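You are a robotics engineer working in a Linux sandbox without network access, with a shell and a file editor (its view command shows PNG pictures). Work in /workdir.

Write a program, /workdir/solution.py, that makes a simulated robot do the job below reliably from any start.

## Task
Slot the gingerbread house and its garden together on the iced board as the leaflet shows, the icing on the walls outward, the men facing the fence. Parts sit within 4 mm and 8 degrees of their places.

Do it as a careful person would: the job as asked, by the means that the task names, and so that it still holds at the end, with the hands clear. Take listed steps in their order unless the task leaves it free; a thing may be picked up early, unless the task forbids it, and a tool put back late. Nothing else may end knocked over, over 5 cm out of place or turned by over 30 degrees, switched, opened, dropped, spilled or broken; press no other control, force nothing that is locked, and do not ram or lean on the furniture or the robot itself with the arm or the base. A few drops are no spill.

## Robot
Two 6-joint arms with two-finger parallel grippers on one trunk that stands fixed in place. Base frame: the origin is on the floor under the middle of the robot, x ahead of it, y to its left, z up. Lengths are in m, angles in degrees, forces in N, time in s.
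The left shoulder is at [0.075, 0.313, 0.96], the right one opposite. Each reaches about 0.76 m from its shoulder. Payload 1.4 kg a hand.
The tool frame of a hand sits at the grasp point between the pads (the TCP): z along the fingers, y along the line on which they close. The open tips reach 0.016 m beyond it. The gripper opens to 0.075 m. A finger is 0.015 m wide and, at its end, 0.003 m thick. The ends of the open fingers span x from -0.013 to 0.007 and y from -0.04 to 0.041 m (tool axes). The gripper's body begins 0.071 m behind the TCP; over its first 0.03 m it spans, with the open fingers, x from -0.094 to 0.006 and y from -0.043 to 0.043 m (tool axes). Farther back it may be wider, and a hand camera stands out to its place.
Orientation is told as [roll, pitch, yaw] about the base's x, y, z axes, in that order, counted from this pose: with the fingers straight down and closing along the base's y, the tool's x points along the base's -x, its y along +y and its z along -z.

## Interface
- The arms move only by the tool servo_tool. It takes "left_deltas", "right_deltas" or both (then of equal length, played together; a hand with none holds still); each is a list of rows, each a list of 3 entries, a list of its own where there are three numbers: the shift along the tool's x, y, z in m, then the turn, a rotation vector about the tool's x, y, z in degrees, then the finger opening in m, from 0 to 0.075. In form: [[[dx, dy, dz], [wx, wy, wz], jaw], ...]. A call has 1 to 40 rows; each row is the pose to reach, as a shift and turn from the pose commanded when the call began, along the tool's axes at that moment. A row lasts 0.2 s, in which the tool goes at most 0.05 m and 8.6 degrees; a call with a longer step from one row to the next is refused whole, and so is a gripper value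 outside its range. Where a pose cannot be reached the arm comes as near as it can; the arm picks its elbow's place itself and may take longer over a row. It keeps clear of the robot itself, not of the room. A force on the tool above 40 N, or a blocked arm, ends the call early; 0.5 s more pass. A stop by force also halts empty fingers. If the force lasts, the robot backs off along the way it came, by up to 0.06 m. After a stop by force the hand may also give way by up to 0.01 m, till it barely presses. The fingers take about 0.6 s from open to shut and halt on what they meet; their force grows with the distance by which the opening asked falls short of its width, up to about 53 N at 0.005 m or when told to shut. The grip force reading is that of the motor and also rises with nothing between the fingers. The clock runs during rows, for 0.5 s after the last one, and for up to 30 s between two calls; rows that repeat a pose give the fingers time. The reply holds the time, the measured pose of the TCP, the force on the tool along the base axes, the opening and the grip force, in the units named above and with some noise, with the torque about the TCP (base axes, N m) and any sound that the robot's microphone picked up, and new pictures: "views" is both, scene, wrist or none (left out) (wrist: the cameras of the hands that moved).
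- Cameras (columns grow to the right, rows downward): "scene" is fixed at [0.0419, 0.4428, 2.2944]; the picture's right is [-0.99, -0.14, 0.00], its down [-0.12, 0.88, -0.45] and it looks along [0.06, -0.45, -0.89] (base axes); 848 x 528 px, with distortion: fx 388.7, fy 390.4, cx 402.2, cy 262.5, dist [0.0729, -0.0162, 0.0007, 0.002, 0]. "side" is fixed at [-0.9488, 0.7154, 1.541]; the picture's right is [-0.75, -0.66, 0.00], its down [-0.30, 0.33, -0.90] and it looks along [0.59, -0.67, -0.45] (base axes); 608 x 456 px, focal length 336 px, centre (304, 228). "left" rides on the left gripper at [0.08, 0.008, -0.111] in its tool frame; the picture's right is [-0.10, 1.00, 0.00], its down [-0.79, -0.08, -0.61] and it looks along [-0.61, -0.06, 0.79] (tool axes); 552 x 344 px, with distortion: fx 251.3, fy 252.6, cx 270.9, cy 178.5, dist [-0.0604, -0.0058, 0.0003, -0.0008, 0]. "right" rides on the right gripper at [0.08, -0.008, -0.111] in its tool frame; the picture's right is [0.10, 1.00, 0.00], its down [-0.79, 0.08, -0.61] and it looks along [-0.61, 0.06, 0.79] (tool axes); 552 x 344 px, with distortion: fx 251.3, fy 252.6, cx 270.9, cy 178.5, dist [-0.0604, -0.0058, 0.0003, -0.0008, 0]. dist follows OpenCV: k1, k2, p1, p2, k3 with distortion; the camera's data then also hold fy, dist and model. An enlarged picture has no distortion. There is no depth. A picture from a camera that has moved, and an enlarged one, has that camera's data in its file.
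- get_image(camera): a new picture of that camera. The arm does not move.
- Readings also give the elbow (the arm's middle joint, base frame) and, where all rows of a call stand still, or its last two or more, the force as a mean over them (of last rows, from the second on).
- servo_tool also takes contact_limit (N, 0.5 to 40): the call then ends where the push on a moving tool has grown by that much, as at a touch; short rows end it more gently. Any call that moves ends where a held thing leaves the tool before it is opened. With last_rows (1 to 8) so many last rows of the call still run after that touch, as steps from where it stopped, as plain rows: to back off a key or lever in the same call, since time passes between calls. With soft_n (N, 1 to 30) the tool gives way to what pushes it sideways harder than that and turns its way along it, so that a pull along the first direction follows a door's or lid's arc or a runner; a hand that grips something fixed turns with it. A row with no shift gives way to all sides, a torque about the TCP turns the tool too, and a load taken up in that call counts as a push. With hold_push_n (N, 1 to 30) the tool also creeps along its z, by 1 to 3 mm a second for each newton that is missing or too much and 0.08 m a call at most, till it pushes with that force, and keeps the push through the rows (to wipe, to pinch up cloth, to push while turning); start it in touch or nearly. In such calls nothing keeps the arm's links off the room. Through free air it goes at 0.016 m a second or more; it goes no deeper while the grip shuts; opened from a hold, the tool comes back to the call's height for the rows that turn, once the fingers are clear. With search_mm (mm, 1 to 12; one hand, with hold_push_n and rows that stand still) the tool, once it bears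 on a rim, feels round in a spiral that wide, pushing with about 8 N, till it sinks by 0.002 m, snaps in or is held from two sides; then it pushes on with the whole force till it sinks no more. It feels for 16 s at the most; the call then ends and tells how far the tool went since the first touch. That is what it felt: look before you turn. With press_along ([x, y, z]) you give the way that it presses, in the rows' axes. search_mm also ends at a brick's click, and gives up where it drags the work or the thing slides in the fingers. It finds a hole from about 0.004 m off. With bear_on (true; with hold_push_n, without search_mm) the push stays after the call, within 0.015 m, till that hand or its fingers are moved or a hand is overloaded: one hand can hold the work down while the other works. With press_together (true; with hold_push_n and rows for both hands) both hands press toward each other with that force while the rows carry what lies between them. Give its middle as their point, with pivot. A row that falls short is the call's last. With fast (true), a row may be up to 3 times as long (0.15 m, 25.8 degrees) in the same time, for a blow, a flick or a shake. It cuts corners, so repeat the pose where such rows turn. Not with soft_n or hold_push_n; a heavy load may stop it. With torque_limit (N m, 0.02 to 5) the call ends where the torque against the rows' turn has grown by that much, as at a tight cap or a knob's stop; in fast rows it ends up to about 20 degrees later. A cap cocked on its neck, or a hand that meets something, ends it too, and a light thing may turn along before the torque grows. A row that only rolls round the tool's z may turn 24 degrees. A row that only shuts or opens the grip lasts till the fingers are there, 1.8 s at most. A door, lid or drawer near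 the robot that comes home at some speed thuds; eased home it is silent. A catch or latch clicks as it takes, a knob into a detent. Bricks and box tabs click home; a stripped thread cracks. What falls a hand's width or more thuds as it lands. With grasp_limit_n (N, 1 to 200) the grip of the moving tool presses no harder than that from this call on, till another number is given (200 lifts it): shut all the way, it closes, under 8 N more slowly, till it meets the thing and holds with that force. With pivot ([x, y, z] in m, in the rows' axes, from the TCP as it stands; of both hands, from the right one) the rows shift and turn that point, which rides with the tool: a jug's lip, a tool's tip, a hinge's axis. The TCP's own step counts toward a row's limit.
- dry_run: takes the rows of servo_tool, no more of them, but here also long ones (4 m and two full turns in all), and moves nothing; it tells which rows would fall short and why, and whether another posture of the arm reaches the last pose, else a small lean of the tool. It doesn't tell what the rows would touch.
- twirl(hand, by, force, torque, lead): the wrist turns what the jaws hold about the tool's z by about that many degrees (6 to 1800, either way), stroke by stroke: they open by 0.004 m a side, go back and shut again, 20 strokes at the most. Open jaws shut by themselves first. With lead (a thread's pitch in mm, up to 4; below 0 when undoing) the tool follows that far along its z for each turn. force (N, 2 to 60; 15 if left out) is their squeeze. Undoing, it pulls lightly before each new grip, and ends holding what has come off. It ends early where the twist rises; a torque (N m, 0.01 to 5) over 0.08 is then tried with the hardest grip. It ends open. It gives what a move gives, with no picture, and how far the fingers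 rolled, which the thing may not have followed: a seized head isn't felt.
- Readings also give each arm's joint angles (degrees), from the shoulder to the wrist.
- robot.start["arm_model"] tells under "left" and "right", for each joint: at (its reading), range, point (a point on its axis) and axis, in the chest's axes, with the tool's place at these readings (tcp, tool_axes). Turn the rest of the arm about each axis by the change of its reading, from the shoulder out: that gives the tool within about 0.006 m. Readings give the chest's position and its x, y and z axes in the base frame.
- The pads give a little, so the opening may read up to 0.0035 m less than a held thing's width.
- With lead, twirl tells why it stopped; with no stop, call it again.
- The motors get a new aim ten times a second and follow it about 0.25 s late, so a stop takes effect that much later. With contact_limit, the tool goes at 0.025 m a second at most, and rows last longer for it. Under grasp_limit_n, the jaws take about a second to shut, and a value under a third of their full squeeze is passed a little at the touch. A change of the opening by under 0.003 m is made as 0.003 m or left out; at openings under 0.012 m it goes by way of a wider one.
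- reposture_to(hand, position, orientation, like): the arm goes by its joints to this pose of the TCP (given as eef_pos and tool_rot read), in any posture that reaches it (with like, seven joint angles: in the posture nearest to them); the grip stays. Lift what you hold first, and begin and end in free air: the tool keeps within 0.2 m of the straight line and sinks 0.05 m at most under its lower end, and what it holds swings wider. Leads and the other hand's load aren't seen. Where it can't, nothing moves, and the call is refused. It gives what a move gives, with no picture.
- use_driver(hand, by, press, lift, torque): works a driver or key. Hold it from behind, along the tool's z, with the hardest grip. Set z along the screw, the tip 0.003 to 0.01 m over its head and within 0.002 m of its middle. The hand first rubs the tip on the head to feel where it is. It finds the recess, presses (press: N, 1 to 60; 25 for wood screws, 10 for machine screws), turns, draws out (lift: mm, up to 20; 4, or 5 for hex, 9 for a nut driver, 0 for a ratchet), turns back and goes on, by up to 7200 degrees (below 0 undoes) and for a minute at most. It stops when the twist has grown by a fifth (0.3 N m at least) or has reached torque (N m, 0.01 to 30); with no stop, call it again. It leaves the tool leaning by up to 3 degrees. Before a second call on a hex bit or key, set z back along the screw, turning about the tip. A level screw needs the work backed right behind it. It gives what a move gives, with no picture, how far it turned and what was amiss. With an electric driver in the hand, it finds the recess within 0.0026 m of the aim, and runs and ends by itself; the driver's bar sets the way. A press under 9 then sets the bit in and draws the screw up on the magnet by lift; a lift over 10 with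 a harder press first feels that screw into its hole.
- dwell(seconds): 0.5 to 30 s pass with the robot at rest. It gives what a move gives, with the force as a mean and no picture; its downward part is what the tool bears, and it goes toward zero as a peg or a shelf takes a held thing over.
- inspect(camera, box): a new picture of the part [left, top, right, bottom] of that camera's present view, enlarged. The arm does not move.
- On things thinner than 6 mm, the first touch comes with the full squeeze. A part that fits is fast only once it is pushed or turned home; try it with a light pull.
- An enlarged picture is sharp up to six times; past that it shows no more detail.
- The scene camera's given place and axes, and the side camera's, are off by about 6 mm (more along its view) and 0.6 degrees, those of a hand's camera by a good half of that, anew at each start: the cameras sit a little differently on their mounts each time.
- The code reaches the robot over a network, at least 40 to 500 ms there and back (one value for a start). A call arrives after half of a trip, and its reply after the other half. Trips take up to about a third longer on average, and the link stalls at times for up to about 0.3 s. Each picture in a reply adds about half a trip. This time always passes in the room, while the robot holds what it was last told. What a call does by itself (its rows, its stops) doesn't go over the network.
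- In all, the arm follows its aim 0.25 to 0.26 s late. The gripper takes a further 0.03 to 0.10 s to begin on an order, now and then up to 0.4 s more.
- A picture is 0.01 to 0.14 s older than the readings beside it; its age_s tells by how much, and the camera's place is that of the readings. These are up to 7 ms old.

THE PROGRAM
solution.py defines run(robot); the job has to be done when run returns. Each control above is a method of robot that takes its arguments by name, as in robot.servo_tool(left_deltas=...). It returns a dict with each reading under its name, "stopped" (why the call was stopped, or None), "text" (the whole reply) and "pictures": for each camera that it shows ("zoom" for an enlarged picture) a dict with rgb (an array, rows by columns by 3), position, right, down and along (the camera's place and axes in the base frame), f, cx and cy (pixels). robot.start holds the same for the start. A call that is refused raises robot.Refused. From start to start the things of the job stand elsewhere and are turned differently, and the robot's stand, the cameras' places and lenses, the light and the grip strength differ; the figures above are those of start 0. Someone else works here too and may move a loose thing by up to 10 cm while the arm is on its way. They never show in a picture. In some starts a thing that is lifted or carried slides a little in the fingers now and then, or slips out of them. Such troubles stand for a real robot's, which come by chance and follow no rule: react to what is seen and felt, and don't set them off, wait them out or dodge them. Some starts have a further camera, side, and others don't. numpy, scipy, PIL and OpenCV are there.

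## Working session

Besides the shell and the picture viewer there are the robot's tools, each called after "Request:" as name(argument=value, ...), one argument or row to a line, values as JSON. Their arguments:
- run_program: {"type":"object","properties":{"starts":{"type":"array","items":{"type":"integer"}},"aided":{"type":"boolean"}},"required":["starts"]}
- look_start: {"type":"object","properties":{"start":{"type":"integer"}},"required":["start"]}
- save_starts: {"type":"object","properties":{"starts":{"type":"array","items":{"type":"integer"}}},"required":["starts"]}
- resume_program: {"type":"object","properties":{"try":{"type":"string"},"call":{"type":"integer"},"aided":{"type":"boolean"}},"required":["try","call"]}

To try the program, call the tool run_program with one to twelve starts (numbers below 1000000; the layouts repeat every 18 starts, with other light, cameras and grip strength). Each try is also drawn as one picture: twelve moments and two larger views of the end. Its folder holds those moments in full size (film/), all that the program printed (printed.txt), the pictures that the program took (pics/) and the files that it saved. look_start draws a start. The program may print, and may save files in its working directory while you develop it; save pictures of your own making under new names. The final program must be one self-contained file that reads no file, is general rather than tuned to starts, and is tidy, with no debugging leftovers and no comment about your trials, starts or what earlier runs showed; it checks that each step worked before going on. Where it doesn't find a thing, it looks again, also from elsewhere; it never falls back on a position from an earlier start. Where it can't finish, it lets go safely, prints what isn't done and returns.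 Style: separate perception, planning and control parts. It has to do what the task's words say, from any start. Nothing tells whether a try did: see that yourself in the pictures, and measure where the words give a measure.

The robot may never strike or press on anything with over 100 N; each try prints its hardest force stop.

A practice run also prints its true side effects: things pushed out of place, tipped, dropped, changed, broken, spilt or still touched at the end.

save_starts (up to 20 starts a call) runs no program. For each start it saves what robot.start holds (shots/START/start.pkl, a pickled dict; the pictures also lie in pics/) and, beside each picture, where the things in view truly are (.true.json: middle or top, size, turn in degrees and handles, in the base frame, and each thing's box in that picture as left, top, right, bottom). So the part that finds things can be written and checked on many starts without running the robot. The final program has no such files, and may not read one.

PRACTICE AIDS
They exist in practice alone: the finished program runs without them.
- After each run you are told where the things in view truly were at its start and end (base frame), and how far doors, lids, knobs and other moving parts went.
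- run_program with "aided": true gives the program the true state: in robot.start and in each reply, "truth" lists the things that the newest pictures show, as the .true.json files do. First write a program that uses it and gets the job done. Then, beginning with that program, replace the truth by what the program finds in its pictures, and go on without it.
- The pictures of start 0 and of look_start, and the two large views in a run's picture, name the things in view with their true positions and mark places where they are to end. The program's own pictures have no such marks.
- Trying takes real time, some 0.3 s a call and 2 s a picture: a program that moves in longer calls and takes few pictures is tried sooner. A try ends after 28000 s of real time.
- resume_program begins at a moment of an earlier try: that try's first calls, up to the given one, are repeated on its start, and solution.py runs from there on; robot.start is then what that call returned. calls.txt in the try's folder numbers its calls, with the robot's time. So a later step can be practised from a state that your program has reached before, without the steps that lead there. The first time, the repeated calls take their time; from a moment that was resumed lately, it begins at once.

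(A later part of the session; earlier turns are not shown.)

```bash
cd /workdir && cat src/e_planning.py
```

```text
# ======================================================================================
# Planning
# ======================================================================================

TRAVEL_ROOM = 0.025
BERTHS = {GRIPPER: 0.04, TRUNK.shape: 0.012}
# The arms reach every slot of a rack at this x or nearer, and of the board when it lies about like this.
RACK_X, RIGHT_RACK_Y = 0.5, -0.33
BOARD_X, BOARD_Y, BOARD_YAW = 0.35, -0.05, -72 * DEG


class Planner:
    """Chooses grips, viewpoints and routes that the arms can reach and that keep clear of everything."""

    def __init__(self, world):
        self.world, self.random = world, np.random.default_rng(0)
        self.hands = [arm.tool for arm in world.arms.values()]

    def room(self, points, skip=(), more=()):
        """How far each point is from the nearest thing, the table or the back of the work area; 4 cm at most."""
        world, flat = self.world, points.reshape(-1, 3)
        height = flat[:, 2] - world.table
        room = np.minimum(height - world.unseen, world.back + height / 4 - flat[:, 0]).clip(max=0.04)
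        for body in [*world.scene(), world.cradle, TRUNK, *more]:
            if body not in skip:
                local, (low, high) = apply(inverse(body.world), flat), body.shape.box
                outside, berth = np.maximum(low - local, local - high), BERTHS.get(body.shape, 0)
                near = np.flatnonzero((outside < room[:, None] + berth).all(1))
                if len(near):
                    distance = outside[near].max(1) if isinstance(body, Slab) else body.shape.distance(local[near])
                    room[near] = np.minimum(room[near], distance - berth)
        return room.reshape(points.shape[:-1])

    def ease(self, poses, points, skip, least=0.0):
        """The least room, beyond `least`, that points on the tool have at these poses. Room counts for less the
        farther a point is behind the finger tips, as any tilt of the hand swings it the more."""
        room = self.room(apply(poses, points), [*skip, *self.hands]) - least
        return (room / np.clip(1 - points[:, 2] / 0.025, 1, 4)).min()

    def _clear(self, T, opening, lift, skip, least):
        """The ease that a hand has at a pose and on its way from there along `lift`."""
        return self.ease(shifted(np.array([T] * 3), np.outer([0, 0.4, 1], lift)), gripper_points(opening), skip, least)

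    @staticmethod
    def reach_down(part):
        """How high above its grip the hand is clear of a part that it is about to take."""
        return part.shape.box[1, 2] - part.kind.grips[0, 2, 3] + 0.022

    def choose_grip(self, arm, part, goals):
        """The best grip for taking the part and putting it at one of the goals: (score, grip, goal, opening)."""
        kind, grips = part.kind, part.kind.grips
        picks = part.world @ grips
        pick_lift = part.world[:3, 2] * self.reach_down(part)
        pick_margin = np.minimum(arm.margin(arm.solve(picks)), arm.margin(arm.solve(shifted(picks, pick_lift))) + 3)
        places = goals[:, None] @ grips
        rise = goals[0, :3, 2] * kind.rise
        place_margin = np.minimum(arm.margin(arm.solve(places)), arm.margin(arm.solve(shifted(places, rise))))
        margin = np.minimum(pick_margin, place_margin)
        lean = np.arccos(np.minimum(-grips[:, 2, 2], 1)) / DEG
        travel = np.abs(arm.solve(places) - arm.solve(picks)).sum(-1)
        off_centre = np.abs(grips[:, 0, 3] - grips[0, 0, 3])
        upright = goals[:, None, :3, 2] @ goals[0, :3, 2]
        score = np.minimum(margin, 16) - 0.12 * lean - 80 * off_centre - 0.5 * travel + 30 * (upright - 1)
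        openings, best = {}, None
        for goal, grip in zip(*np.unravel_index(np.argsort(-score, axis=None), score.shape)):
            if margin[goal, grip] < 2 or (best and score[goal, grip] < best[0]):
                continue
            if grip not in openings:
                clear = (width for width in kind.width + np.array([0.024, 0.016, 0.01])
                         if all(self._clear(picks[grip], each, pick_lift, [part], kind.room) > 0
                                for each in (kind.width, width)))
                openings[grip] = next(clear, None)
            if openings[grip]:
                room = self._clear(places[goal, grip], kind.width + RELEASE, rise, [part], kind.room)
                value = score[goal, grip] - 1200 * max(0.005 - room, 0)
                if room > 0 and (not best or value > best[0]):
                    best = value, grips[grip], goals[goal], openings[grip]
        return best

    def choose_goal(self, arm, part, goals):
        """Of the goals for a held part, the one that the arm reaches best, or None if it reaches none."""
        kind, rise = part.kind, goals[0, :3, 2] * part.kind.rise
        tools = goals @ inverse(arm.hold.local @ part.local)
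        margin = np.minimum(arm.margin(arm.solve(tools)), arm.margin(arm.solve(shifted(tools, rise))))
        room = np.array([self._clear(T, kind.width + RELEASE, rise, [part], kind.room - 0.002) for T in tools])
        score = np.minimum(margin, 16) - 10 * tools[:, 2, 2] + 1200 * np.minimum(room, 0.007)
        return max((k for k in range(len(goals)) if margin[k] > 1 and room[k] > 0), key=score.__getitem__, default=None)

    def choose_slant(self, seating, attempt):
        """The slant at which a held part best enters its opening; at a later attempt the next best that will do."""
        arm, part = seating.arm, seating.part
        hand, skip = self.hand_points(arm), [part, seating.slab, *part.rests_on]

        def worth(slant):
            poses = np.array([seating.slanted(slant, part.kind.entry + up, 1.25) for up in (0, 0.012)])
            margin, room = arm.margin(arm.solve(poses)).min(), self.ease(poses, hand, skip)
            seen = np.abs(slant.ways @ seating.held[0, :3]).max(initial=0)
            return min(margin, 10) + min(2 * room / MM, 10) + 4 * seen if margin > 2 and room > 0 else margin - 30
        ranked = sorted(((worth(slant), number) for number, slant in enumerate(part.kind.slants)), reverse=True)
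        usable = [number for value, number in ranked if value > ranked[0][0] - 8]
        return part.kind.slants[usable[attempt % len(usable)]]

    def working_place(self, slab, slack):
        """The way to a place at which the arms reach all of a slab, or None if it lies within `slack` of that."""
        world, (x, y, z), yaw = self.world, slab.world[:3, 3], yaw_of(slab.world)
        if slab is not world.board:
            aside = max(RIGHT_RACK_Y, slab.lay_at[1, 3] - 0.035) if slab is world.racks["right"] else y
            return None if x < RACK_X + slack and y < aside + slack else [pose(min(x, RACK_X), min(y, aside), z, yaw)]
        racks = list(world.racks.values())
        middles = np.linspace(*(rack.world[:3, 3] for rack in racks), 200)
        middles[:, 0], middles[:, 2] = max(BOARD_X, world.front + 0.01), z
        free = np.min([rack.shape.distance(apply(inverse(rack.world), middles)) for rack in racks], axis=0)
        middle = middles[np.argmax(np.minimum(free, 0.178) - 0.05 * np.abs(middles[:, 1] - BOARD_Y))]
        if np.abs([x - middle[0] - 0.005, y - middle[1], 0.3 * wrap(yaw - BOARD_YAW)]).max() < slack:
            return None
        return [pose(*middle, turn) for turn in (yaw, BOARD_YAW)]

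    @staticmethod
    def stages(slab, way):
        """Poses of a slab, a short step apart, from where it lies through the poses of a way."""
        poses = [slab.world]
        for goal in way:
            start = poses[-1]
            shift, turn = goal[:3, 3] - start[:3, 3], wrap(yaw_of(goal) - yaw_of(start))
            count = 1 + int(max(np.linalg.norm(shift) / 0.015, abs(turn) / (8 * DEG)))
            poses += [pose(*(start[:3, 3] + shift * k / count), yaw_of(start) + turn * k / count)
                      for k in range(1, count + 1)]
        return np.array(poses)

    def in_the_way(self, slab, stages):
        """The loose things that sliding a slab would push, drag or set rolling."""
        things = []
        for part in self.world.parts:
            if part.found and part.seat is None and part.parent in (None, *self.world.slabs) and not self.at_home(part):
                rides = part.shape is ROOF and part.parent is slab and part.world[2, 2] > np.cos(4 * DEG)
                local = apply(np.linalg.inv(stages), apply(part.world, part.shape.sparse))[..., :2]
                outside = np.maximum(slab.shape.box[0, :2] - local, local - slab.shape.box[1, :2]).max(-1)
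                if outside.min() < 0.015 and not rides:
                    things.append(part)
        return things

    def at_home(self, part):
        home = self.world.racks[part.hand].world @ part.home @ part.kind.turns
        return min(np.abs(gap(T, part.world) / spread(8, 10)).max() for T in home) < 1

    def choose_handle(self, slab, stages):
        """An arm, its grip on a slab, the width and opening for it, and how many of the stages it can reach."""
        options = []
        for x, y, width, tips in slab.handles:
            opening = width + (0.005 if tips < 0 else 0.02)
            if tips > 0 and self.room(apply(slab.world, np.array([[x, y, tips]])), [slab])[0] > 0:
                continue
            for heading in (0, np.pi):
                for lean in np.arange(-45, 46, 7.5) * DEG:
                    grip = pose(x, y, 0, heading) @ pose(pitch=lean) @ FINGERS_DOWN
                    grip[2, 3] = tips - apply(grip, gripper_points(opening))[:, 2].min()
                    for arm in (each for each in self.world.arms.values() if each.load is None):
                        poses = stages @ grip
                        margins = np.minimum(*(arm.margin(arm.solve(shifted(poses, UP * up))) for up in (0, 0.05)))
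                        count = int(np.cumprod(margins > 6).sum())
                        if count > min(3, len(stages) - 1):
                            off_centre = np.linalg.norm([x, y] - slab.shape.box[:, :2].mean(0))
                            score = (100 * count / len(stages) + min(margins[:count].min(), 20) - 0.15 * abs(lean) / DEG
                                     - 60 * off_centre + 100 * width)
                            options.append((score, arm, grip, width, opening, count))
        for _, arm, grip, width, opening, count in sorted(options, key=lambda option: -option[0]):
            riders = [body for body in self.world.scene() if body.hangs_on(slab)]
            if self._clear(stages[0] @ grip, opening, UP * 0.05, [slab], 0.002) > 0 and all(
                    self._clear(T @ grip, opening, UP * 0.05, riders, 0.004) > 0 for T in stages[:count:3]):
                return arm, grip, width, opening, count
        raise Setback(f"no hand gets a hold on the {slab.name}")

    def choose_showing(self, arm):
        """Joint angles at which the held part hangs clear over the front of the board and faces the other hand."""
        x, y, z = self.world.board.world[:3, 3] + [-0.05, 0.07 * arm.side, 0]
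        poses = np.array([pose(x, y, z + up, -arm.side * turn * DEG, -lean * DEG) @ FINGERS_DOWN
                          for up in (0.12, 0.15, 0.18, 0.21) for lean in (10, 25, 40) for turn in (0, 25)])
        room = self.room(apply(poses, self.hand_points(arm)), [arm.load, *self.hands]).min(1)
        return arm.solve(poses[np.argmax(np.minimum(arm.margin(arm.solve(poses)), 12) + 600 * room)])

    def choose_view(self, arm, lens, points, distance, along=UP, used=(), avoid=(), backdrop=None):
        """Joint angles from which the camera sees most of the points, from about this distance, from a new side,
        as nearly as may be along a line, and with enough of a slab as a backdrop."""
        random, count, centre = self.random, 8000, points.mean(0)
        angles = random.uniform([-25, -60, -180], [25, 25, 180], (count, 3))
        poses = np.array([FINGERS_DOWN] * count)
        poses[:, :3, :3] = Rotation.from_euler("xyz", angles, degrees=True).as_matrix() @ FINGERS_DOWN[:3, :3]
        rays = unit(random.uniform([-0.6, -0.5, 1], [0.6, 0, 1], (count, 3))) * distance
        aims = apply(arm.camera.local, rays * random.uniform(0.8, 1.2, (count, 1)))
        poses[:, :3, 3] = centre - (poses[:, :3, :3] @ aims[..., None])[..., 0]
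        other = next(each for each in self.world.arms.values() if each is not arm)
        poses = poses[(arm.margin(arm.solve(poses)) > 7) & (arm.side * (poses[:, 1, 3] - other.tool.world[1, 3]) > 0.07)]
        poses = poses[self.apart(arm, arm.solve(poses)) > 0.04]
        hand, skip = self.hand_points(arm), [arm.tool, arm.load]
        poses = poses[self.room(apply(poses, hand[::12]), skip, avoid).min(1, initial=1) > TRAVEL_ROOM]
        joints, cameras = arm.solve(poses), poses @ arm.camera.local
        sight = unit(centre - cameras[:, :3, 3])

        def shown(targets):
            return lens.shows(lens.pixels(apply(np.linalg.inv(cameras), targets)), 15)
        seen = shown(points)
        score = 0.5 * np.abs(sight @ along) - 0.03 * np.abs(joints - arm.joints).sum(1) - (sight[:, 2] > -0.4)
        if backdrop is not None:
            score += 0.7 * rising(shown(apply(backdrop.world, backdrop.shape.sparse)).mean(1), 0.1, 0.6)
        for earlier in used:
            score -= 0.5 * rising(sight @ unit(centre - earlier), np.cos(25 * DEG), 1)
        blockers = [body for body in self.world.scene()
                    if body not in (arm.tool, other.load) and not isinstance(body, Slab)]
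        order = np.argsort(-score - seen.mean(1))[:300]
        score = [score[k] + (seen[k] & ~hidden(cameras[k, :3, 3], points, blockers)).mean() for k in order]
        for k in order[np.argsort(score)[::-1]]:
            if self.room(apply(poses[k], hand), skip, avoid).min() > TRAVEL_ROOM:
                return joints[k]
        raise Setback("there is no place to look from")

    def apart(self, arm, joints):
        """For an array of joint angles, about how much room there is between the arm and the other one."""
        def spine(side, joints):
            hand = apply(tool_pose(side, joints), np.array([[-44, 0, -130], [-44, 0, -80], [85, 0, -122]]) * MM)
            return np.concatenate([forearm(side, joints), hand], -2)
        other = next(each for each in self.world.arms.values() if each is not arm)
        offsets = spine(arm.side, joints)[:, :, None] - spine(other.side, other.joints)
        return np.linalg.norm(offsets, axis=-1).min((1, 2), initial=1) - 0.09

    @staticmethod
    def hand_points(arm):
        """Points over the gripper and over what it holds, in the tool's frame."""
        points = gripper_points(max(arm.jaw, arm.opening))[::2]
        if arm.load is None:
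            return points
        return np.vstack([points, apply(arm.hold.local @ arm.load.local, arm.load.shape.sparse)])

    def route(self, arm, goal):
        """Joint angles, a set for each row, that lead to the goal over everything in the way."""
        ends, points = np.array([arm.joints, goal]), self.hand_points(arm)
        skip = [arm.load, arm.tool]
        poses = tool_pose(arm.side, ends)
        at_ends = apply(poses, points)
        room_at_ends = self.room(at_ends, skip)
        inward = unit((ARM_BASE * [1, arm.side, 1] - poses[:, :3, 3]) * [1, 1, 0])
        detours = [(0, 0, 0), (4, 0, 0), (3, 5, 0), (9, 0, 0), (6, 0, 5), (12, 0, 3), (10, 0, 9)]
        best = -np.inf, None, False
        for pair in sorted(((a, b) for a in detours for b in detours), key=np.sum):
            up, back, near = np.array(pair).T[..., None] / 100
            over = arm.within_range(joint_angles(arm.side, shifted(poses, up * UP - back * poses[:, :3, 2] + near * inward)))
            path = self._rows(arm, [ends[0], *over, ends[1]])
            along = apply(tool_pose(arm.side, np.vstack([path, (path[1:] + path[:-1]) / 2])), points)
            room = self.room(along, skip)
            wanted = (room_at_ends[:, None] + 0.3 * np.linalg.norm(along - at_ends[:, None], axis=-1)).min(0)
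            off_trunk = trunk_room(arm.side, np.vstack([ends, path]) - arm.offsets)
            slack = min((room - np.minimum(wanted, TRAVEL_ROOM)).min(), off_trunk.min() - min(*off_trunk[:2], 0.015))
            if slack > best[0]:
                best = slack, path, room.min() > min(room_at_ends.min(), 0.004) - 0.002
            if slack > -0.002:
                break
        if not best[2]:
            raise Setback("there is no clear way")
        return best[1]

    @staticmethod
    def _rows(arm, corners):
        rows = []
        for start, end in zip(corners, corners[1:]):
            poses = tool_pose(arm.side, np.linspace(start, end, 9))
            steps = np.array([gap(A, B) for A, B in zip(poses, poses[1:])])
            count = 8 * max(np.linalg.norm(steps[:, :3], axis=1).max() / 0.03,
                            np.linalg.norm(steps[:, 3:], axis=1).max() / (6.5 * DEG))
            rows += list(np.linspace(start, end, int(count + 0.95) + 1)[1:])
        return np.array(rows + [corners[-1]])
```

```bash
cd /workdir && cat src/f_control.py src/g_job.py
```

```text
# ======================================================================================
# Control
# ======================================================================================

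FRICTION = np.array([0.38, 0.79, 0.9, 0.74, 0.65, 0.68]) * DEG
SAG = np.array([0, 0.11, 0.14, 0.04, 0, 0]) * DEG
BACKLASH = np.array([0.16, 0.07, 0.03, 0.08, 0.1, 0.1]) * DEG
STIFFNESS = np.array([80, 80, 80, 10, 10, 10])
TOUCH_FORCE, SLAB_GRIP_FORCE = 7, 50


def friction(joints):
    """By how much each joint trails its command; the shoulder and the wrist do more so as they bear more."""
    upper_arm, hand = np.sin(joints[1]), np.sin(joints[1:4].sum())
    return FRICTION + np.array([0, 0.83 * upper_arm + 0.18 * hand, 0, 0.4 * hand, 0, 0]) * DEG


class Arm:
    """One arm. Goals are true poses of the tool; joint offsets, backlash and friction are allowed for here."""

    def __init__(self, robot, name):
        self.robot, self.name, self.side = robot, name, SIDES[name]
        self.tool = Body(name + " hand", GRIPPER)
        self.camera = Body("camera", None, CAMERA_MOUNTS[name], self.tool)
        self.hold = Body("hold", None, None, self.tool)
        self.offsets, self.residual = np.zeros(6), np.eye(4)
        self.play = np.zeros(6)
        self.lag = np.zeros((2, 6))
        self.motors = joint_angles(self.side, self._reported(robot.start))
        self.command, self.jaw, self.squeeze = None, WIDE_OPEN, TOUCH_FORCE
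        self.load = self.way_out = None
        self.read(robot.start)

    @property
    def links(self):
        return self.motors - self.play

    @property
    def joints(self):
        return self.links + self.offsets

    def _reported(self, reply):
        roll, pitch, yaw = np.array(reply[self.name + "_tool_rot"]) * DEG
        return pose(*reply[self.name + "_eef_pos"], yaw, pitch, roll) @ FINGERS_DOWN

    def _turn_motors(self, motors):
        self.play = np.clip(self.play + motors - self.motors, -BACKLASH, BACKLASH)
        self.motors = motors

    def read(self, reply):
        self._turn_motors(joint_angles(self.side, self._reported(reply)))
        self.opening = reply[self.name + "_grip_width"]
        self.reckon()

    def reckon(self):
        """Set the tool's pose from the joints and from what the last picture showed."""
        self.tool.local = tool_pose(self.side, self.joints) @ self.residual

    def correct(self, T):
        """A picture shows that the tool is at this pose."""
        self.residual = inverse(tool_pose(self.side, self.joints)) @ T
        self.reckon()

    def solve(self, T):
        """Joint angles for one pose of the tool or for an array of them."""
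        return joint_angles(self.side, T @ inverse(self.residual))

    def margin(self, joints):
        """Degrees by which the joints keep off their stops, or as much as the hand's room from the trunk is worth."""
        motors = joints - self.offsets
        return np.min([joint_margin(motors), joint_margin(joints) + 3, trunk_room(self.side, motors) * 650 - 4], axis=0)

    def within_range(self, joints):
        return np.clip(joints, *(JOINT_RANGE + [3 * DEG, -3 * DEG] + self.offsets[:, None]).T)

    def _take_command(self):
        """Rows count from the commanded pose, so make that known: command the pose at which the arm is."""
        self.command = self.motors - SAG
        T = tool_pose(self.side, self.command)
        angles = Rotation.from_matrix((T @ FINGERS_DOWN)[:3, :3]).as_euler("xyz", degrees=True)
        try:
            self.read(self.robot.reposture_to(hand=self.name, position=T[:3, 3].tolist(), orientation=angles.tolist()))
        except self.robot.Refused:
            pass

    def _send(self, commands):
        """Play joint commands, a row each, or more rows where a step is too long for one."""
        if self.command is None:
            self._take_command()
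        rows = [self.command]
        for command in np.clip(commands, *(JOINT_RANGE + [0.5 * DEG, -0.5 * DEG]).T):
            step = gap(*tool_pose(self.side, np.array([rows[-1], command])))
            count = 1 + int(max(np.linalg.norm(step[:3]) / 0.044, np.linalg.norm(step[3:]) / (7.6 * DEG)))
            rows += list(np.linspace(rows[-1], command, count + 1)[1:])
        for first in range(1, len(rows), 40):
            origin, *poses = tool_pose(self.side, np.array(rows[first - 1:first + 40]))
            deltas = [[step[:3].tolist(), (step[3:] / DEG).tolist(), self.jaw]
                      for step in (gap(origin, T) for T in poses)]
            reply = self.robot.servo_tool(**{self.name + "_deltas": deltas}, views="none", grasp_limit_n=self.squeeze)
            if reply["stopped"] or "short" in reply["text"]:
                self.command = None
                self.read(reply)
                raise Setback(f"the {self.name} arm stopped ({reply['stopped'] or 'it fell short'})")
        self.command = rows[-1]
        return reply

    def follow(self, path):
        """Pass through joint angles, a row each. Returns the way (-1 to 1) in which each joint turned last."""
        way, last, motors, commands = np.zeros(6), self.joints, [], []
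        for joints in path:
            way = np.clip(way + (joints - last) / (0.1 * DEG), -1, 1)
            motors.append(joints - self.offsets + BACKLASH * way + self.play * (1 - np.abs(way)))
            band = friction(joints) + (self.lag[1] - self.lag[0]) / 2
            commands.append(motors[-1] - SAG + self.lag.mean(0) + way * band)
            last = joints
        reply = self._send(commands + commands[-1:])
        for passed in motors[:-2]:
            self._turn_motors(passed)
        self.read(reply)
        return way

    def line(self, *goals, pace=0.012):
        """Go straight from goal to goal, `pace` metres in a row."""
        poses = [self.tool.world]
        for goal in goals:
            start = poses[-1]
            step = gap(start, goal)
            count = 1 + int(max(np.linalg.norm(step[:3]), np.linalg.norm(step[3:]) * 0.12) / pace)
            poses += [start @ from_step(step * k / count) for k in range(1, count + 1)]
        return self.follow(self.within_range(self.solve(np.array(poses[1:]))))

    def settle(self, goal, points, tolerance, tries=2):
        """In free air, bring points that ride on the tool to their places at `goal`, learning the joints' lag."""
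        for _ in range(tries):
            if np.linalg.norm(apply(goal, points) - apply(self.tool.world, points), axis=1).max() < tolerance:
                break
            way = self.line(goal)
            short = np.clip(self.solve(goal) - self.joints, -0.4 * DEG, 0.4 * DEG)
            self.lag = np.clip(self.lag + 0.25 * short * (way == [[-1], [1]]), -0.4 * DEG, 0.4 * DEG)

    def push(self, point, steps):
        """Pass through (pose, force, rows): at each pose, press on with the force at a point that rides on the tool."""
        path = [self.joints]
        for T, force, rows in steps:
            joints, local = self.solve(T), force @ T[:3, :3]
            bend = np.r_[local, np.cross(point, local)] @ jacobian(self.side, joints) / STIFFNESS
            path += list(np.linspace(path[-1], joints + bend, rows + 1)[1:])
        self.follow(self.within_range(np.array(path[1:])))

    def drag(self, poses):
        """Take something that slides on the table through poses of the tool, pulling harder where it trails."""
        pull, limit = np.zeros(3), np.array([18, 18, 2.5])
        for number, T in enumerate([*poses, *[poses[-1]] * 5]):
            goal = self.solve(T)
            slopes = (np.kron(np.eye(2), T[:3, :3]) @ jacobian(self.side, goal))[[0, 1, 5]]
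            self.follow(np.linspace(self.joints, goal, 5)[1:] + pull @ slopes / STIFFNESS)
            behind = slopes @ (goal - self.joints)
            if (np.abs(behind) > [0.06, 0.06, 30 * DEG]).any():
                raise Setback("it does not slide")
            if number >= len(poses) - 1 and (np.abs(behind) < [0.005, 0.005, 2 * DEG]).all():
                break
            pull = np.clip(pull + 0.9 * np.linalg.solve(slopes / STIFFNESS @ slopes.T, behind), -limit, limit)

    def pinch(self, width, squeeze):
        """Shut the fingers softly on something of this width, and only then squeeze it."""
        self.set_jaw(0)
        if not self.grips(width):
            raise Setback(f"the fingers shut to {self.opening / MM:.0f} mm instead of {width / MM:.0f}")
        self.squeeze = squeeze
        self.read(self._send([self.command]))

    def grips(self, width):
        return -0.0045 < self.opening - width < 0.002

    def back_out(self):
        """Leave a tight place by the way that was kept for it."""
        if self.way_out is not None:
            way_out, self.way_out = self.way_out, None
            self.line(way_out, pace=0.007)

    def rest(self):
        """Stand still, pushing on nothing."""
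        self.read(self._send([self.motors - SAG]))

    def set_jaw(self, opening):
        self.rest()
        self.jaw, self.squeeze = float(min(opening, WIDE_OPEN)), TOUCH_FORCE
        for _ in range(5):
            before = self.opening
            self.read(self._send([self.command]))
            if abs(self.opening - opening) < 0.002 or abs(self.opening - before) < 0.0005:
                break


class Seating:
    """Works a held part down into its place. Heights, shifts and forces are in the axes of that place."""

    PRESS, NUDGE = 1.6, 1.8

    def __init__(self, arm, part, slab, goal):
        self.arm, self.part, self.slab, self.goal = arm, part, slab, goal
        self.slant, self.aim = Slant(), np.zeros(3)

    @property
    def held(self):
        return self.arm.hold.local @ self.part.local

    def tool(self, height, shift=0.0, turn=(0, 0, 0), corner=np.zeros(3)):
        """The tool's pose with the part so high over its place, shifted, and turned about a corner."""
        moved = from_step(np.r_[corner + self.aim + shift + height * UP, turn]) @ pose(*-corner)
        return self.slab.world @ self.goal @ moved @ inverse(self.held)

    def slanted(self, slant, height, share=1.0):
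        return self.tool(height, -slant.setbacks.sum(0), slant.turn * share, slant.corner)

    def start(self, height):
        return self.slanted(self.slant, height)

    def offset(self):
        """How far the corner that goes first is from its place."""
        return apply(inverse(self.slab.world @ self.goal) @ self.part.world, self.slant.corner) - self.slant.corner

    def height(self):
        return self.offset()[2]

    def push(self, steps):
        axes = (self.slab.world @ self.goal)[:3, :3]
        self.arm.push(apply(self.held, self.slant.corner), [(T, axes @ force, rows) for T, force, rows in steps])

    def sink(self, level, slant, presses=()):
        """Go down step by step to a height. Returns False if the part sticks above it, also to a light press
        and to these harder ones."""
        step, forces, stage = max(0.0045, self.part.kind.entry / 6), (0, self.PRESS, *presses), 0
        while self.height() > level + 0.002:
            before, force = self.height(), forces[stage]
            height = max(before - (0.002 if force else step), level - 0.001)
            self.push([(self.slanted(slant, height), -force * UP, 2 if force <= self.PRESS else 4)])
            if before - self.height() > min(step, before - level) / 2:
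                stage *= force > self.PRESS
            elif force == forces[-1]:
                return False
            else:
                stage += 1
        return True

    def hover(self):
        """Hold the part, slanted, just over its opening. Returns whether it gets there."""
        height, (low, high) = self.part.kind.entry + 0.005, self.part.shape.box
        self.arm.line(self.start(max(height, self.height() - 0.008)), pace=0.008)
        if not self.sink(height + 0.002, self.slant):
            return False
        self.arm.settle(self.start(height), apply(self.held, box_points(low, [*high[:2], low[2]], 1)), 0.003)
        return True

    def enter(self):
        """Set the low corner into the opening, slide it up to the sides, and set the part upright."""
        slant, level = self.slant, self.part.kind.entry
        shift, down = -slant.setbacks.sum(0), -self.PRESS * UP
        steps = [(self.start(level - 0.002), 0 * UP, 3), (self.start(level - 0.002), down / 2, 1)]
        for way, setback in zip(slant.ways, slant.setbacks):
            shift = shift + setback + way * MM
            T = self.tool(level - 0.0025, shift, slant.turn, slant.corner)
            steps += [(T, self.NUDGE * way + down / 2, 4), (T, self.NUDGE * way + down / 2, 1),
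                      (T, 0.3 * self.NUDGE * way + down, 2)]
        upright = self.tool(level - 0.004, shift, corner=slant.corner)
        self.push(steps + [(upright, 0.3 * self.NUDGE * slant.ways.sum(0) + down, 4)])

    def allow_for_slide(self):
        """A part that meets something just above its opening has slid down in the fingers by so much.
        Returns False if it is too high for that."""
        above = self.height() - self.part.kind.entry
        if 0.003 < above < 0.016:
            down = -above * (self.slab.world @ self.goal)[:3, 2] @ self.arm.tool.world[:3, :3]
            self.arm.hold.local = shifted(self.arm.hold.local, down)
        return above < 0.016

    def work_home(self):
        """Bring the part in; where it sticks, lift it a little and try beside that spot. Returns if it is home."""
        kind, slides = self.part.kind, len(self.slant.ways) > 0
        for self.aim in kind.pecks:
            if self.height() < kind.entry - 0.009:
                self.arm.line(self.tool(self.height() + 0.006), pace=0.004)
            elif not (self.hover() or slides and self.allow_for_slide() and self.hover()):
                return False
            elif slides:
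                self.enter()
            self.sink(0, Slant(), kind.presses if self.height() < kind.entry + 0.002 else ())
            if self.height() < max(0.003, kind.entry / 5):
                return True
            if slides and not self.allow_for_slide():
                return False
        return False

    def set_straight(self, goal):
        """Bring the top of a part that is home to where it belongs, and with it the parts that it rests on."""
        self.goal, self.aim, self.slant = goal, np.zeros(3), Slant()
        height = self.height()
        for _ in range(3):
            if np.linalg.norm((self.tool(self.height()) - self.arm.tool.world)[:3, 3]) < 0.0013:
                break
            self.arm.line(self.tool(height), pace=0.003)


# ======================================================================================
# The job
# ======================================================================================

class Builder:
    def __init__(self, robot):
        self.arms = {name: Arm(robot, name) for name in SIDES}
        self.world = World(self.arms)
        self.eyes, self.planner = Eyes(robot, self.world), Planner(self.world)
< truncated lines 315-351 >
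..."""All that is known of a part now is where it was last."""
        part.hang_on(None)
        part.found, part.seat, part.lost_at = False, None, part.middle

    def persist(self, what, step, tries):
        """Do a step, and after a setback do it again. Returns whether it has worked."""
        for number in range(tries + 1):
            try:
                if number:
                    self.recover()
                if number < tries:
                    step()
                    return True
            except Setback as setback:
                print(f"{what}: {setback}")
        return False

    # ---- finding things ----

    def look_for(self, arm, points, distance, found, tries=4, **wishes):
        """Look at points from one side after another, till `found()` is true of the picture."""
        used = []
        for _ in range(tries):
            self.park(self.other(arm))
            self.move(arm, self.planner.choose_view(arm, self.eyes.latest[arm], points, distance, used=used, **wishes))
            used.append(arm.camera.world[:3, 3])
            self.eyes.picture(arm)
            if found():
                return True
        return False

    def find_slab(self, arm, slab, reach=0.135, turn=36 * DEG):
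        eyes, points = self.eyes, apply(slab.world, slab.shape.sparse)
        if not self.look_for(arm, points, 0.36, lambda: (slab.found and eyes.track(arm, slab))
                             or eyes.find(arm, slab, reach, turn)):
            raise Setback(f"the {slab.name} is nowhere to be seen")

    def find_loose(self, part):
        """Find a part that lies about: where it was last, on or about its rack, or in front of the board."""
        arm, world, eyes = self.arms[part.hand], self.world, self.eyes
        rack = world.racks[part.hand]
        front = apply(rack.world, np.array([45 * arm.side, -170, 0]) * MM)
        between = np.mean([apply(each.world, np.array([0, -190, 0]) * MM) for each in world.racks.values()], axis=0)
        for centre in (front, between) if part.lost_at is None else (part.lost_at, front, between):
            centre = np.r_[centre[:2], world.floor(centre)]
            slab = min((each for each in world.slabs if each.found),
                       key=lambda each: each.shape.distance(apply(inverse(each.world), centre[None]))[0])

            def found():
                eyes.track(arm, slab)
                return eyes.find_loose(arm, part, centre, 0.19)
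            if self.look_for(arm, centre + box_points((-0.12, -0.15, 0), (0.12, 0.15, 0), 0.04), 0.34, found, 2):
                return
        raise Setback(f"the {part.name} is nowhere to be seen")

    def survey(self):
        world, eyes, board = self.world, self.eyes, self.world.board
        board.local = pose(0.43, 0, world.table + board.height)
        for arm in self.arms.values():
            eyes.calibrate(arm)
            if eyes.find(arm, board, *((0.06, 12 * DEG) if board.found else (0.18, np.pi))):
                eyes.balance_on_board(arm)
        for hand, arm in self.arms.items():
            self.find_slab(arm, board, 0.18, np.pi)
            eyes.balance_on_board(arm)
            rack = world.racks[hand]
            rack.local = pose(0.53, 0.35 * arm.side, world.table + rack.height, -90 * DEG)
            self.find_slab(arm, rack, 0.15)
            for part in world.parts:
                if part.hand == hand and part.lies:
                    if not eyes.find_loose(arm, part, apply(rack.world, np.array([45 * arm.side, -170, 0]) * MM), 0.19):
                        self.persist(part.name, lambda: self.find_loose(part), 2)
        world.note_extent()

    def approach(self, arm, slab, target, above):
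        """Go to a height over the pose `target()` and look at the slab. Returns if that pose is still the same."""
        before = target()
        self.travel(arm, arm.solve(shifted(before, UP * (above + 0.02))))
        if slab is not None and not self.eyes.locate(arm, slab):
            self.find_slab(arm, slab)
            self.travel(arm, arm.solve(shifted(target(), UP * (above + 0.02))))
        return np.abs(gap(before, target()) / spread(25, 8)).max() < 1

    @staticmethod
    def reach_in(arm, target, above, play):
        """Come down on a pose from straight above, with the finger tips within `play` of their way."""
        tips = np.array([[0, 0, 0.01]])
        arm.line(shifted(target, UP * above))
        arm.settle(shifted(target, UP * above), tips, play)
        arm.way_out = shifted(target, UP * above)
        for height in (above / 2, 0):
            arm.line(shifted(target, UP * height), pace=0.007)
            if arm.tool.world[2, 3] > target[2, 3] + height + 0.005:
                raise Setback("the fingers have met something")
        arm.settle(target, tips, 0.0018)

    # ---- sliding the board and the racks ----

    def slide(self, slab, way):
        """Pinch a slab and slide it along a way, or as far along it as one grip reaches."""
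        for part in self.planner.in_the_way(slab, self.planner.stages(slab, way)):
            self.persist(part.name, lambda: self.stow(part), 2)
        arm, grip, width, opening, count = self.planner.choose_handle(slab, self.planner.stages(slab, way))
        arm.jaw = opening
        if not self.approach(arm, slab, lambda: slab.world @ grip, 0.035):
            raise Setback(f"the {slab.name} has been moved")
        self.reach_in(arm, slab.world @ grip, 0.035, (opening - width) / 3)
        arm.pinch(width, SLAB_GRIP_FORCE if width > THICK * MM else 18)
        grip = inverse(slab.world) @ arm.tool.world
        try:
            arm.drag(self.planner.stages(slab, way)[1:count] @ grip)
        finally:
            now = arm.tool.world @ inverse(grip)
            slab.local = pose(*now[:2, 3], slab.world[2, 3], yaw_of(now))
            self.world.estimator.loosen(slab, 0.01, 4 * DEG)
        arm.set_jaw(opening)
        arm.way_out = shifted(arm.tool.world, UP * 0.055)
        arm.back_out()
        if not self.eyes.locate(arm, slab):
            self.find_slab(arm, slab)

    def arrange(self, slab, slack=0.022):
        """Slide a slab to where the arms reach all of it."""
        for _ in range(3):
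            way = self.planner.working_place(slab, slack)
            if way is not None:
                self.slide(slab, way)

    def restore(self, rack):
        """Slide a rack back to where it lay."""
        for _ in range(3):
            short = rack.lay_at[0, 3] - rack.world[0, 3]
            if short > 0.022:
                self.slide(rack, [shifted(rack.world, [short, 0, 0])])

    # ---- one part ----

    def grasp(self, arm, part, slab, place):
        """Pinch a part where it is, with a grip that suits a place on a slab. Returns that place as it suits."""
        eyes, kind = self.eyes, part.kind
        choice = self.planner.choose_grip(arm, part, slab.world @ place @ kind.turns)
        if choice is None:
            raise Setback("no grip reaches it")
        _, grip, goal, arm.jaw = choice
        goal, above = inverse(slab.world) @ goal, self.planner.reach_down(part)
        if not self.approach(arm, part.parent, lambda: part.world @ grip, above):
            raise Setback("it has been moved")
        if part.parent is None:
            eyes.picture(arm)
        if not (eyes.refit_loose(arm, part, part.world) if part.seat is None else eyes.refit_seated(arm, part)):
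            if part.seat is None or not self.examine(part):
                self.lose(part)
                raise Setback("it is not where it was")
            self.approach(arm, part.parent, lambda: part.world @ grip, above)
        target = part.world @ grip
        self.reach_in(arm, target, above, (arm.jaw - kind.width) / 4)
        arm.pinch(kind.width, kind.squeeze)
        off = gap(target, arm.tool.world) * [1, 0, 1, 0, 1, 0]
        lift = part.world[:3, 2] * (kind.rise + 0.01) if part.parent is self.world.board else UP * 0.045
        arm.load, arm.hold.local, part.seat = part, np.eye(4), None
        part.parent, part.local = arm.hold, inverse(grip @ from_step(off))
        arm.way_out = shifted(arm.tool.world, lift)
        return goal

    def watch(self, arm, part, later):
        """Bring the other hand's camera to where it sees the held part from the side, clear of the holding hand
        now and at a later pose. Returns that arm, or None if there is no such place."""
        watcher, points = self.other(arm), apply(part.world, part.shape.sparse[::3])
        try:
            watcher.jaw = WIDE_OPEN
            self.move(watcher, self.planner.choose_view(
                watcher, self.eyes.latest[watcher], points, 0.28, arm.tool.world[:3, 1],
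                avoid=[Body("hand", GRIPPER, later)], backdrop=self.world.board))
        except Setback:
            return None
        return watcher

    def align(self, arm, watcher, slab):
        if not self.eyes.align(arm, watcher, arm.load, slab):
            self.find_slab(self.other(arm), slab)
            raise Setback(f"the {slab.name} was out of sight")

    def bring_over(self, seating):
        """Bring a held part over its place, and see how it sits in the fingers. The other hand's camera sees that
        best: at the place itself if the part faces it there, or else on the way. Returns that arm if it stays."""
        arm, part, board = seating.arm, seating.part, self.world.board
        height = part.kind.rise + 0.008
        faces = seating.slab is board and abs(seating.tool(0)[1, 1]) > 0.7
        if not faces:
            self.travel(arm, self.planner.choose_showing(arm))
            self.align(arm, self.watch(arm, part, arm.tool.world), board)
        seating.slant = self.planner.choose_slant(seating, self.attempts[part])
        self.attempts[part] += 1
        self.travel(arm, arm.solve(seating.start(height)))
        watcher = self.watch(arm, part, seating.tool(0)) if faces else None
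        self.align(arm, watcher, seating.slab)
        if np.linalg.norm(gap(arm.tool.world, seating.start(height))[:3]) > 0.03:
            raise Setback(f"the {seating.slab.name} has been moved")
        return watcher

    def insert(self, arm, part, slab, goal):
        """Work a held part into a place on a slab and let go of it. Returns the arm that watches, if any."""
        seating = Seating(arm, part, slab, goal)
        watcher = self.bring_over(seating)
        if slab is self.world.board:
            seating.goal = shifted(goal, part.follows())
        arm.way_out = shifted(seating.start(part.kind.rise), UP * 0.005)
        if not seating.work_home():
            raise Setback("it does not go in")
        self.let_go(seating, goal)
        return watcher

    def let_go(self, seating, goal):
        arm, part = seating.arm, seating.part
        seating.set_straight(goal)
        arm.set_jaw(part.kind.width + RELEASE)
        arm.load, part.parent, part.local, part.seat = None, seating.slab, goal, goal
        arm.way_out = shifted(arm.tool.world, part.world[:3, 2] * (self.planner.reach_down(part) + 0.015))
        arm.back_out()

    def examine(self, part, watcher=None):
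        """Look how a part sits in its seat: in the watching arm's latest picture, and from other sides unless
        that shows it sitting well. Returns whether it is there at all."""
        eyes, arm, seen = self.eyes, self.arms[part.hand], []

        def sits(viewer):
            seen.append((eyes.examine(viewer, part), part.local))
            return seen[-1][0] > LIKELY and part.sits()
        if not (watcher is not None and sits(watcher)):
            if not self.look_for(arm, apply(part.world, part.shape.sparse[::3]), 0.24,
                                 lambda: eyes.track(arm, part.parent) and sits(arm), 2,
                                 along=part.world[:3, 2 if part.lies else 1], backdrop=part.parent):
                if not seen:
                    self.find_slab(arm, part.parent)
                    raise Setback(f"the {part.parent.name} was out of sight")
                score, part.local = max(seen, key=lambda each: each[0])
                return score > DOUBTFUL
        return True

    def verify(self, part, watcher=None):
        """See that a part is down in its seat, and set it straight if it leans or has shifted there."""
        for last in (False, False, True):
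            if not self.examine(part, watcher):
                self.lose(part)
                raise Setback("it is not in its place")
            if not part.is_down():
                raise Setback("it is not down in its place")
            if part.sits() or last:
                return
            arm, watcher = self.arms[part.hand], None
            goal = self.grasp(arm, part, self.world.board, part.seat)
            self.let_go(Seating(arm, part, self.world.board, goal), goal)

    def carry(self, part, slab, place):
        """Take a part, unless it is in the hand already, and put it in a place on a slab.
        Returns the arm that watches, if any."""
        arm = self.arms[part.hand]
        if arm.load is part:
            number = self.planner.choose_goal(arm, part, slab.world @ place @ part.kind.turns)
            if number is None:
                raise Setback("it has shifted too far in the fingers")
            goal = place @ part.kind.turns[number]
        else:
            if not part.found:
                self.find_loose(part)
            goal = self.grasp(arm, part, slab, place)
        return self.insert(arm, part, slab, goal)

    def stow(self, part):
        self.carry(part, self.world.racks[part.hand], part.home)
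        if part.lies:
            part.seat = None

    def fit(self, part):
        """Put a part in its place on the board, and see that it and the parts under it stand straight."""
        world, watcher = self.world, None
        if not (part.fitted and part.is_down()):
            for slab in (world.racks[part.hand], world.board) if self.arms[part.hand].load is None else ():
                self.persist(slab.name, lambda: self.arrange(slab, 0.04), 2)
            watcher = self.carry(part, world.board, part.goal)
        if watcher is not None and not self.eyes.locate(watcher, world.board):
            watcher = None
        self.verify(part, watcher)
        for support in part.rests_on if not part.lies else ():
            self.persist(support.name, lambda: self.verify(support, None if watcher in self.parked else watcher), 1)

    # ---- the whole ----

    def build(self):
        world = self.world
        self.survey()
        for slab in world.slabs[::-1]:
            self.persist(slab.name, lambda: self.arrange(slab), 5)
        for part in world.parts:
            if not self.persist(part.name, lambda: self.fit(part), 7):
                break
        for rack in world.racks.values():
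            self.persist(rack.name, lambda: self.restore(rack), 3)
        for arm in self.arms.values():
            self.park(arm)


def run(robot):
    Builder(robot).build()
```

```bash
cd /workdir && sed -n 1,62p src/g_job.py; cat exp/trace.py exp/snap.py exp.sh; cat exp/keep.py
```

```text
# ======================================================================================
# The job
# ======================================================================================

class Builder:
    def __init__(self, robot):
        self.arms = {name: Arm(robot, name) for name in SIDES}
        self.world = World(self.arms)
        self.eyes, self.planner = Eyes(robot, self.world), Planner(self.world)
        self.parked, self.attempts = set(), dict.fromkeys(self.world.parts, 0)

    # ---- moving about ----

    def other(self, arm):
        return next(each for each in self.arms.values() if each is not arm)

    def move(self, arm, joints):
        self.parked.discard(arm)
        arm.back_out()
        arm.follow(self.planner.route(arm, arm.within_range(joints)))

    def park(self, arm):
        if arm not in self.parked:
            self.move(arm, arm.solve(pose(0.3, 0.42 * arm.side, ARM_BASE[2]) @ FINGERS_DOWN))
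            self.parked.add(arm)

    def travel(self, arm, joints):
        """Take an arm to joint angles, once the other arm is out of its way."""
        self.park(self.other(arm))
        self.move(arm, joints)

    def recover(self):
        """After a setback: note what has left the fingers, open them if they hold no part, and back out."""
        for arm in self.arms.values():
            if arm.jaw == 0:
                arm.rest()
            if arm.load is not None and not arm.grips(arm.load.kind.width):
                self.lose(arm.load)
                arm.load = None
            if arm.load is None and arm.jaw == 0:
                arm.set_jaw(max(arm.opening + 0.006, 0.016))
            arm.back_out()

    @staticmethod
    def lose(part):
        """All that is known of a part now is where it was last."""
        part.hang_on(None)
        part.found, part.seat, part.lost_at = False, None, part.middle

    def persist(self, what, step, tries):
        """Do a step, and after a setback do it again. Returns whether it has worked."""
        for number in range(tries + 1):
            try:
                if number:
                    self.recover()
                if number < tries:
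                    step()
                    return True
            except Setback as setback:
                print(f"{what}: {setback}")


# ---------- development tracing (not part of the final file) ----------
import time, traceback, pickle, os
np.set_printoptions(precision=1, suppress=True, linewidth=200)
LOG = open('log.txt', 'w', buffering=1); DEV = dict(t=0, n=0, B=None, goal=None, calls=0, depth=0)
_print = print
def log(*a): _print('%5.0f' % DEV['t'], ' ' * DEV['depth'], *a, file=LOG)
def mmdeg(s): return '[%s]' % ' '.join('%.1f' % v for v in np.r_[s[:3] / MM, s[3:] / DEG])
def overlay(pic, contours, name, k=2):
    im = cv2.resize(np.clip(pic.rgb, 0, 255).astype('u1'), None, fx=k, fy=k, interpolation=cv2.INTER_CUBIC)
    for c in contours:
        if c.picture is pic and len(c.points):
            for p, m, s, cr in zip(c.pixels(), c.misfit(), c.strength, c.crease):
                col = ((0, 200, 255) if cr else (0, 255, 0)) if s > 0.1 and abs(m) < 1.3 else (255, 0, 255)
                cv2.circle(im, (int((p[0] * k - .5) * 16), int((p[1] * k - .5) * 16)), 16, col, -1, cv2.LINE_AA, 4)
    cv2.imwrite('o_%s.jpg' % name, im[:, :, ::-1], [1, 85])
def traced(cls, name, after=None, before=None):
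    f = getattr(cls, name)
    def g(self, *a, **k):
        names = ' '.join(x.name for x in a if hasattr(x, 'name'))
        if before: log('>', name, names); before(self, *a)
        t = time.process_time(); DEV['depth'] += 1
        try: r = f(self, *a, **k)
        finally: DEV['depth'] -= 1
        if after:
            s = after(self, r, *a)
            if s is not None: log(name, names, s, '(%.1fs)' % (time.process_time() - t) if time.process_time() - t > .6 else '')
        return r
    setattr(cls, name, g)
_fit_init = Fit.__init__
def fit_init(self, pictures, *a, **k): _fit_init(self, pictures, *a, **k); DEV['fit'] = self; self.pictures = pictures; self.pic_list = pictures
Fit.__init__ = fit_init
_enl = Eyes.enlarged
def enlarged(self, arm, points): DEV['zoom'] = _enl(self, arm, points); return DEV['zoom']
Eyes.enlarged = enlarged
def shot(arm, tag, extra=()):
    DEV['n'] += 1; B = DEV['B']; scene = B.world.scene(); z = DEV.get('zoom')
    for pic, end in ((B.eyes.latest[arm], ''), (z, '_z')):
        if pic is None or pic.camera is not arm.camera: continue
        cs = [Contour(pic, b, scene) for b in scene if b.shape is not GRIPPER]
        for c in cs: c.match(3)
        overlay(pic, cs, '%03d_%s%s' % (DEV['n'], tag, end))
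        if end: DEV['zoom'] = None
    return '#%d' % DEV['n']
def err(arm):
    if arm.load is None or DEV['goal'] is None: return None
    return mmdeg(gap(DEV['slab'].world @ DEV['goal'], arm.load.world))
def slabs(s): return '%.3f %.3f %.1f' % (*s.world[:2, 3], yaw_of(s.world) / DEG)
_read = Arm.read
import re
def read(self, reply):
    if reply is not DEV.get('reply') and 'text' in reply:
        odd = [l for l in reply['text'].splitlines() if not re.match(r'(time_s|left_|right_|chest|picture|(left|right) joints allow|$)', l)]
        if odd and DEV['B']: log('TEXT', odd)
    _read(self, reply); DEV['t'] = reply['time_s']; DEV['calls'] += 1; DEV['reply'] = reply
Arm.read = read
traced(Eyes, '_fit_slab', lambda s, r, *a: DEV.setdefault('q', []).append('%.2f' % r.score))
traced(Eyes, '_fit_lying', lambda s, r, *a: DEV.setdefault('q', []).append('%.2f' % r.score))
_best = best_of
def best_of(fits):
    f = _best(fits); DEV['best'] = f.score if f else 0; return f
def quals(): return ','.join(DEV.pop('q', []))
traced(Eyes, 'track', lambda s, r, arm, slab: '%s %s %s res %s' % (r, quals(), slabs(slab), mmdeg(to_step(arm.residual))) + ('' if r else shot(arm, 'track')))
traced(Eyes, 'find', lambda s, r, arm, slab, *a: '%s %s %s %s %s' % (r, quals(), slabs(slab), arm.offsets / DEG, shot(arm, 'find')))
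traced(Eyes, 'find_loose', lambda s, r, arm, part, *a: '%s %s %s z%.3f %s' % (r, quals(), slabs(part), part.world[2, 3], shot(arm, 'loose')))
traced(Eyes, 'refit_loose', lambda s, r, arm, part, *a: '%s %s>%.2f %s z%.3f tilt %.0f %s' % (r, quals(), DEV['best'], slabs(part), part.world[2, 3], np.arccos(min(1, abs(part.world[2, 2]))) / DEG, shot(arm, 'refit')))
traced(Eyes, 'refit_seated', lambda s, r, arm, part: '%s %.2f %s %s' % (r, DEV['fit'].score, mmdeg(gap(part.seat, part.local)), '' if r else shot(arm, 'refit')))
traced(Eyes, 'examine', lambda s, r, arm, part: '%.2f %s %s %s' % (r, mmdeg(np.r_[part.misplacement()]), 'sits' if part.sits() else 'OFF', shot(arm, 'exam')))
traced(Eyes, 'align', lambda s, r, arm, w, part, *a: '%s %.2f hold %s %s %s %s' % (r, DEV['fit'].quality(part) if part in DEV['fit'].tallies else -1, mmdeg(to_step(arm.hold.local)), ' '.join(mmdeg(gap(p.seat, p.local)) for p in part.rests_on if p.fitted), shot(arm, 'align'), shot(w, 'watch') if w else ''))
traced(Seating, 'set_straight', lambda s, r, *a: mmdeg(gap(s.tool(s.height()), s.arm.tool.world)))
traced(Builder, 'verify', None, lambda s, *a: None)
traced(Seating, 'enter', lambda s, r: '%s corner %s aim %s' % (s.height() < 0.01, s.offset() / MM, s.aim[:2] / MM))
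traced(Arm, 'push', lambda s, r, *a: err(s))
traced(Arm, 'line', lambda s, r, *a: err(s))
traced(Arm, 'pinch', lambda s, r, *a: '%.1f' % (s.opening / MM))
traced(Arm, 'set_jaw', lambda s, r, *a: '%.1f' % (s.opening / MM))
traced(Planner, 'choose_grip', lambda s, r, *a: r and 'score %.1f lean %.0f open %.0f' % (r[0], np.arcsin(r[1][2, 0]) / DEG, r[3] / MM))
traced(Planner, 'choose_view', lambda s, r, *a: '')
traced(Seating, 'work_home', lambda s, r: r, lambda s: None)
traced(Builder, 'insert', lambda s, r, *a: DEV.update(goal=None), lambda s, arm, part, slab, goal: DEV.update(goal=goal, slab=slab))
traced(Builder, 'carry', lambda s, r, *a: 'done', lambda s, *a: None)
traced(Builder, 'slide', lambda s, r, slab, way: slabs(slab), lambda s, slab, way: log('  from', slabs(slab), 'to', way[-1][:2, 3] * 1e3))
traced(Planner, 'choose_handle', lambda s, r, *a: '%s %s lean %.0f n %d' % (r[0].name, r[1][:3, 3] * 1e3, np.arcsin(r[1][2, 0]) / DEG, r[4]))
def print(*a): _print(*a); log('PRINT', *a)
SN = open('snaps.pkl', 'wb')
class Counted:
    def __init__(s, r): s.r, s.n, s.start, s.Refused = r, 0, r.start, r.Refused
    def __getattr__(s, name):
        def f(**k):
            s.n += 1; r = getattr(s.r, name)(**k)
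            if name in ('get_image', 'inspect'): DEV['pic'] = s.n; snap('pic', call=s.n, cam=k['camera'], zoom=name == 'inspect')
            return r
        return f
def snap(tag, **k): pickle.dump(dict(tag=tag, t=DEV['t'], n=DEV['n'], at=DEV['B'].eyes.robot.n, s=snap_take(DEV['B']), **k), SN); SN.flush()
traced(Builder, 'grasp', None, lambda s, arm, part, *a: snap('pick', part=part.name))
def run(robot):
    robot = Counted(robot); B = DEV['B'] = Builder(robot); t0 = time.time()
    try: main(B)
    except Exception: log(traceback.format_exc()); print(traceback.format_exc().splitlines()[-1])
    print('t %.0f calls %d real %.0f cpu %.0f' % (DEV['t'], DEV['calls'], time.time() - t0, time.process_time()), 'fitted:', ''.join('0?1'[int(p.fitted) + int(p.fitted and p.sits())] for p in B.world.parts))
def main(B): B.build()
JL = []
_follow = Arm.follow
def follow(self, path):
    m0 = self.motors.copy(); j0 = self.joints.copy(); way = _follow(self, path)
    JL.append(dict(t=DEV['t'], h=self.name, m0=m0, m=self.motors.copy(), c=self.command.copy(), way=way, want=path[-1] - j0, miss=self.joints - path[-1], n=len(path), load=self.load is not None, lag=self.lag.copy()))
    pickle.dump(JL, open('joints.pkl', 'wb')); return way
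Arm.follow = follow
traced(Seating, 'allow_for_slide', lambda s, r: '%s %s' % (r, mmdeg(to_step(s.arm.hold.local))))
# ---------- development snapshots ----------
def snap_objects(B):
    W = B.world; A = list(B.arms.values())
    return [W, W.estimator, *W.slabs, *W.parts, *A, *(x for a in A for x in (a.tool, a.camera, a.hold))]
SNAP_KEYS = 'front back unseen state covariance local parent found lost_at seat lay_at offsets residual play lag motors command jaw squeeze load way_out opening hand'.split()
def snap_take(B):
    O = snap_objects(B); ids = {id(o): i for i, o in enumerate(O)}
    enc = lambda v: ('ref', ids[id(v)]) if id(v) in ids else ('arr', v.tolist()) if isinstance(v, np.ndarray) else ('val', v if v is None or isinstance(v, (str, bool)) else float(v))
    return dict(o=[{k: enc(v) for k, v in vars(o).items() if k in SNAP_KEYS} for o in O], bal=[b.tolist() for b in B.eyes.balance.values()])
def snap_put(B, s):
    O = snap_objects(B)
    for o, d in zip(O, s['o']):
        for k, (t, v) in d.items(): k == 'fitted' or setattr(o, k, O[v] if t == 'ref' else np.array(v) if t == 'arr' else v)
    for a, b in zip(B.arms.values(), s['bal']): B.eyes.balance[a] = np.array(b)
#!/bin/bash
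# usage: exp.sh [file.py]  -> solution.py = src/[a-y] + tracing + file (may redefine main(B))
cat src/[a-y]_*.py exp/snap.py exp/trace.py $1 > solution.py
_wh = Seating.work_home
def work_home(self):
    r = _wh(self)
    if self.part.shape is POST and self.slab.name == 'board' and 0.003 < self.height() < 0.009:
        for f in (3, 6, 10, 15, 22):
            self.push([(self.tool(self.height() - 0.002), -f * UP, 4)]); log('FIRM', f, '%.1f' % (self.height() / MM), DEV['reply'][self.arm.name + '_ft_force'])
        self.push([(self.tool(self.height()), 0 * UP, 4)]); log('FIRM', 0, '%.1f' % (self.height() / MM))
        return True
    return r
Seating.work_home = work_home
def main(B):
    world = B.world
    B.survey()
    for slab in world.slabs[::-1]:
        B.persist(slab.name, lambda: B.arrange(slab), 5)
    for part in world.parts:
        if not B.persist(part.name, lambda: B.fit(part), 4):
            arm = B.arms[part.hand]
            if arm.load is not None:
                if not B.persist('stow', lambda: B.stow(part), 1):
                    arm.set_jaw(0.03); B.lose(part); arm.load = None
    for rack in world.racks.values():
        B.persist(rack.name, lambda: B.restore(rack), 3)
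    for arm in B.arms.values():
        B.park(arm)
```

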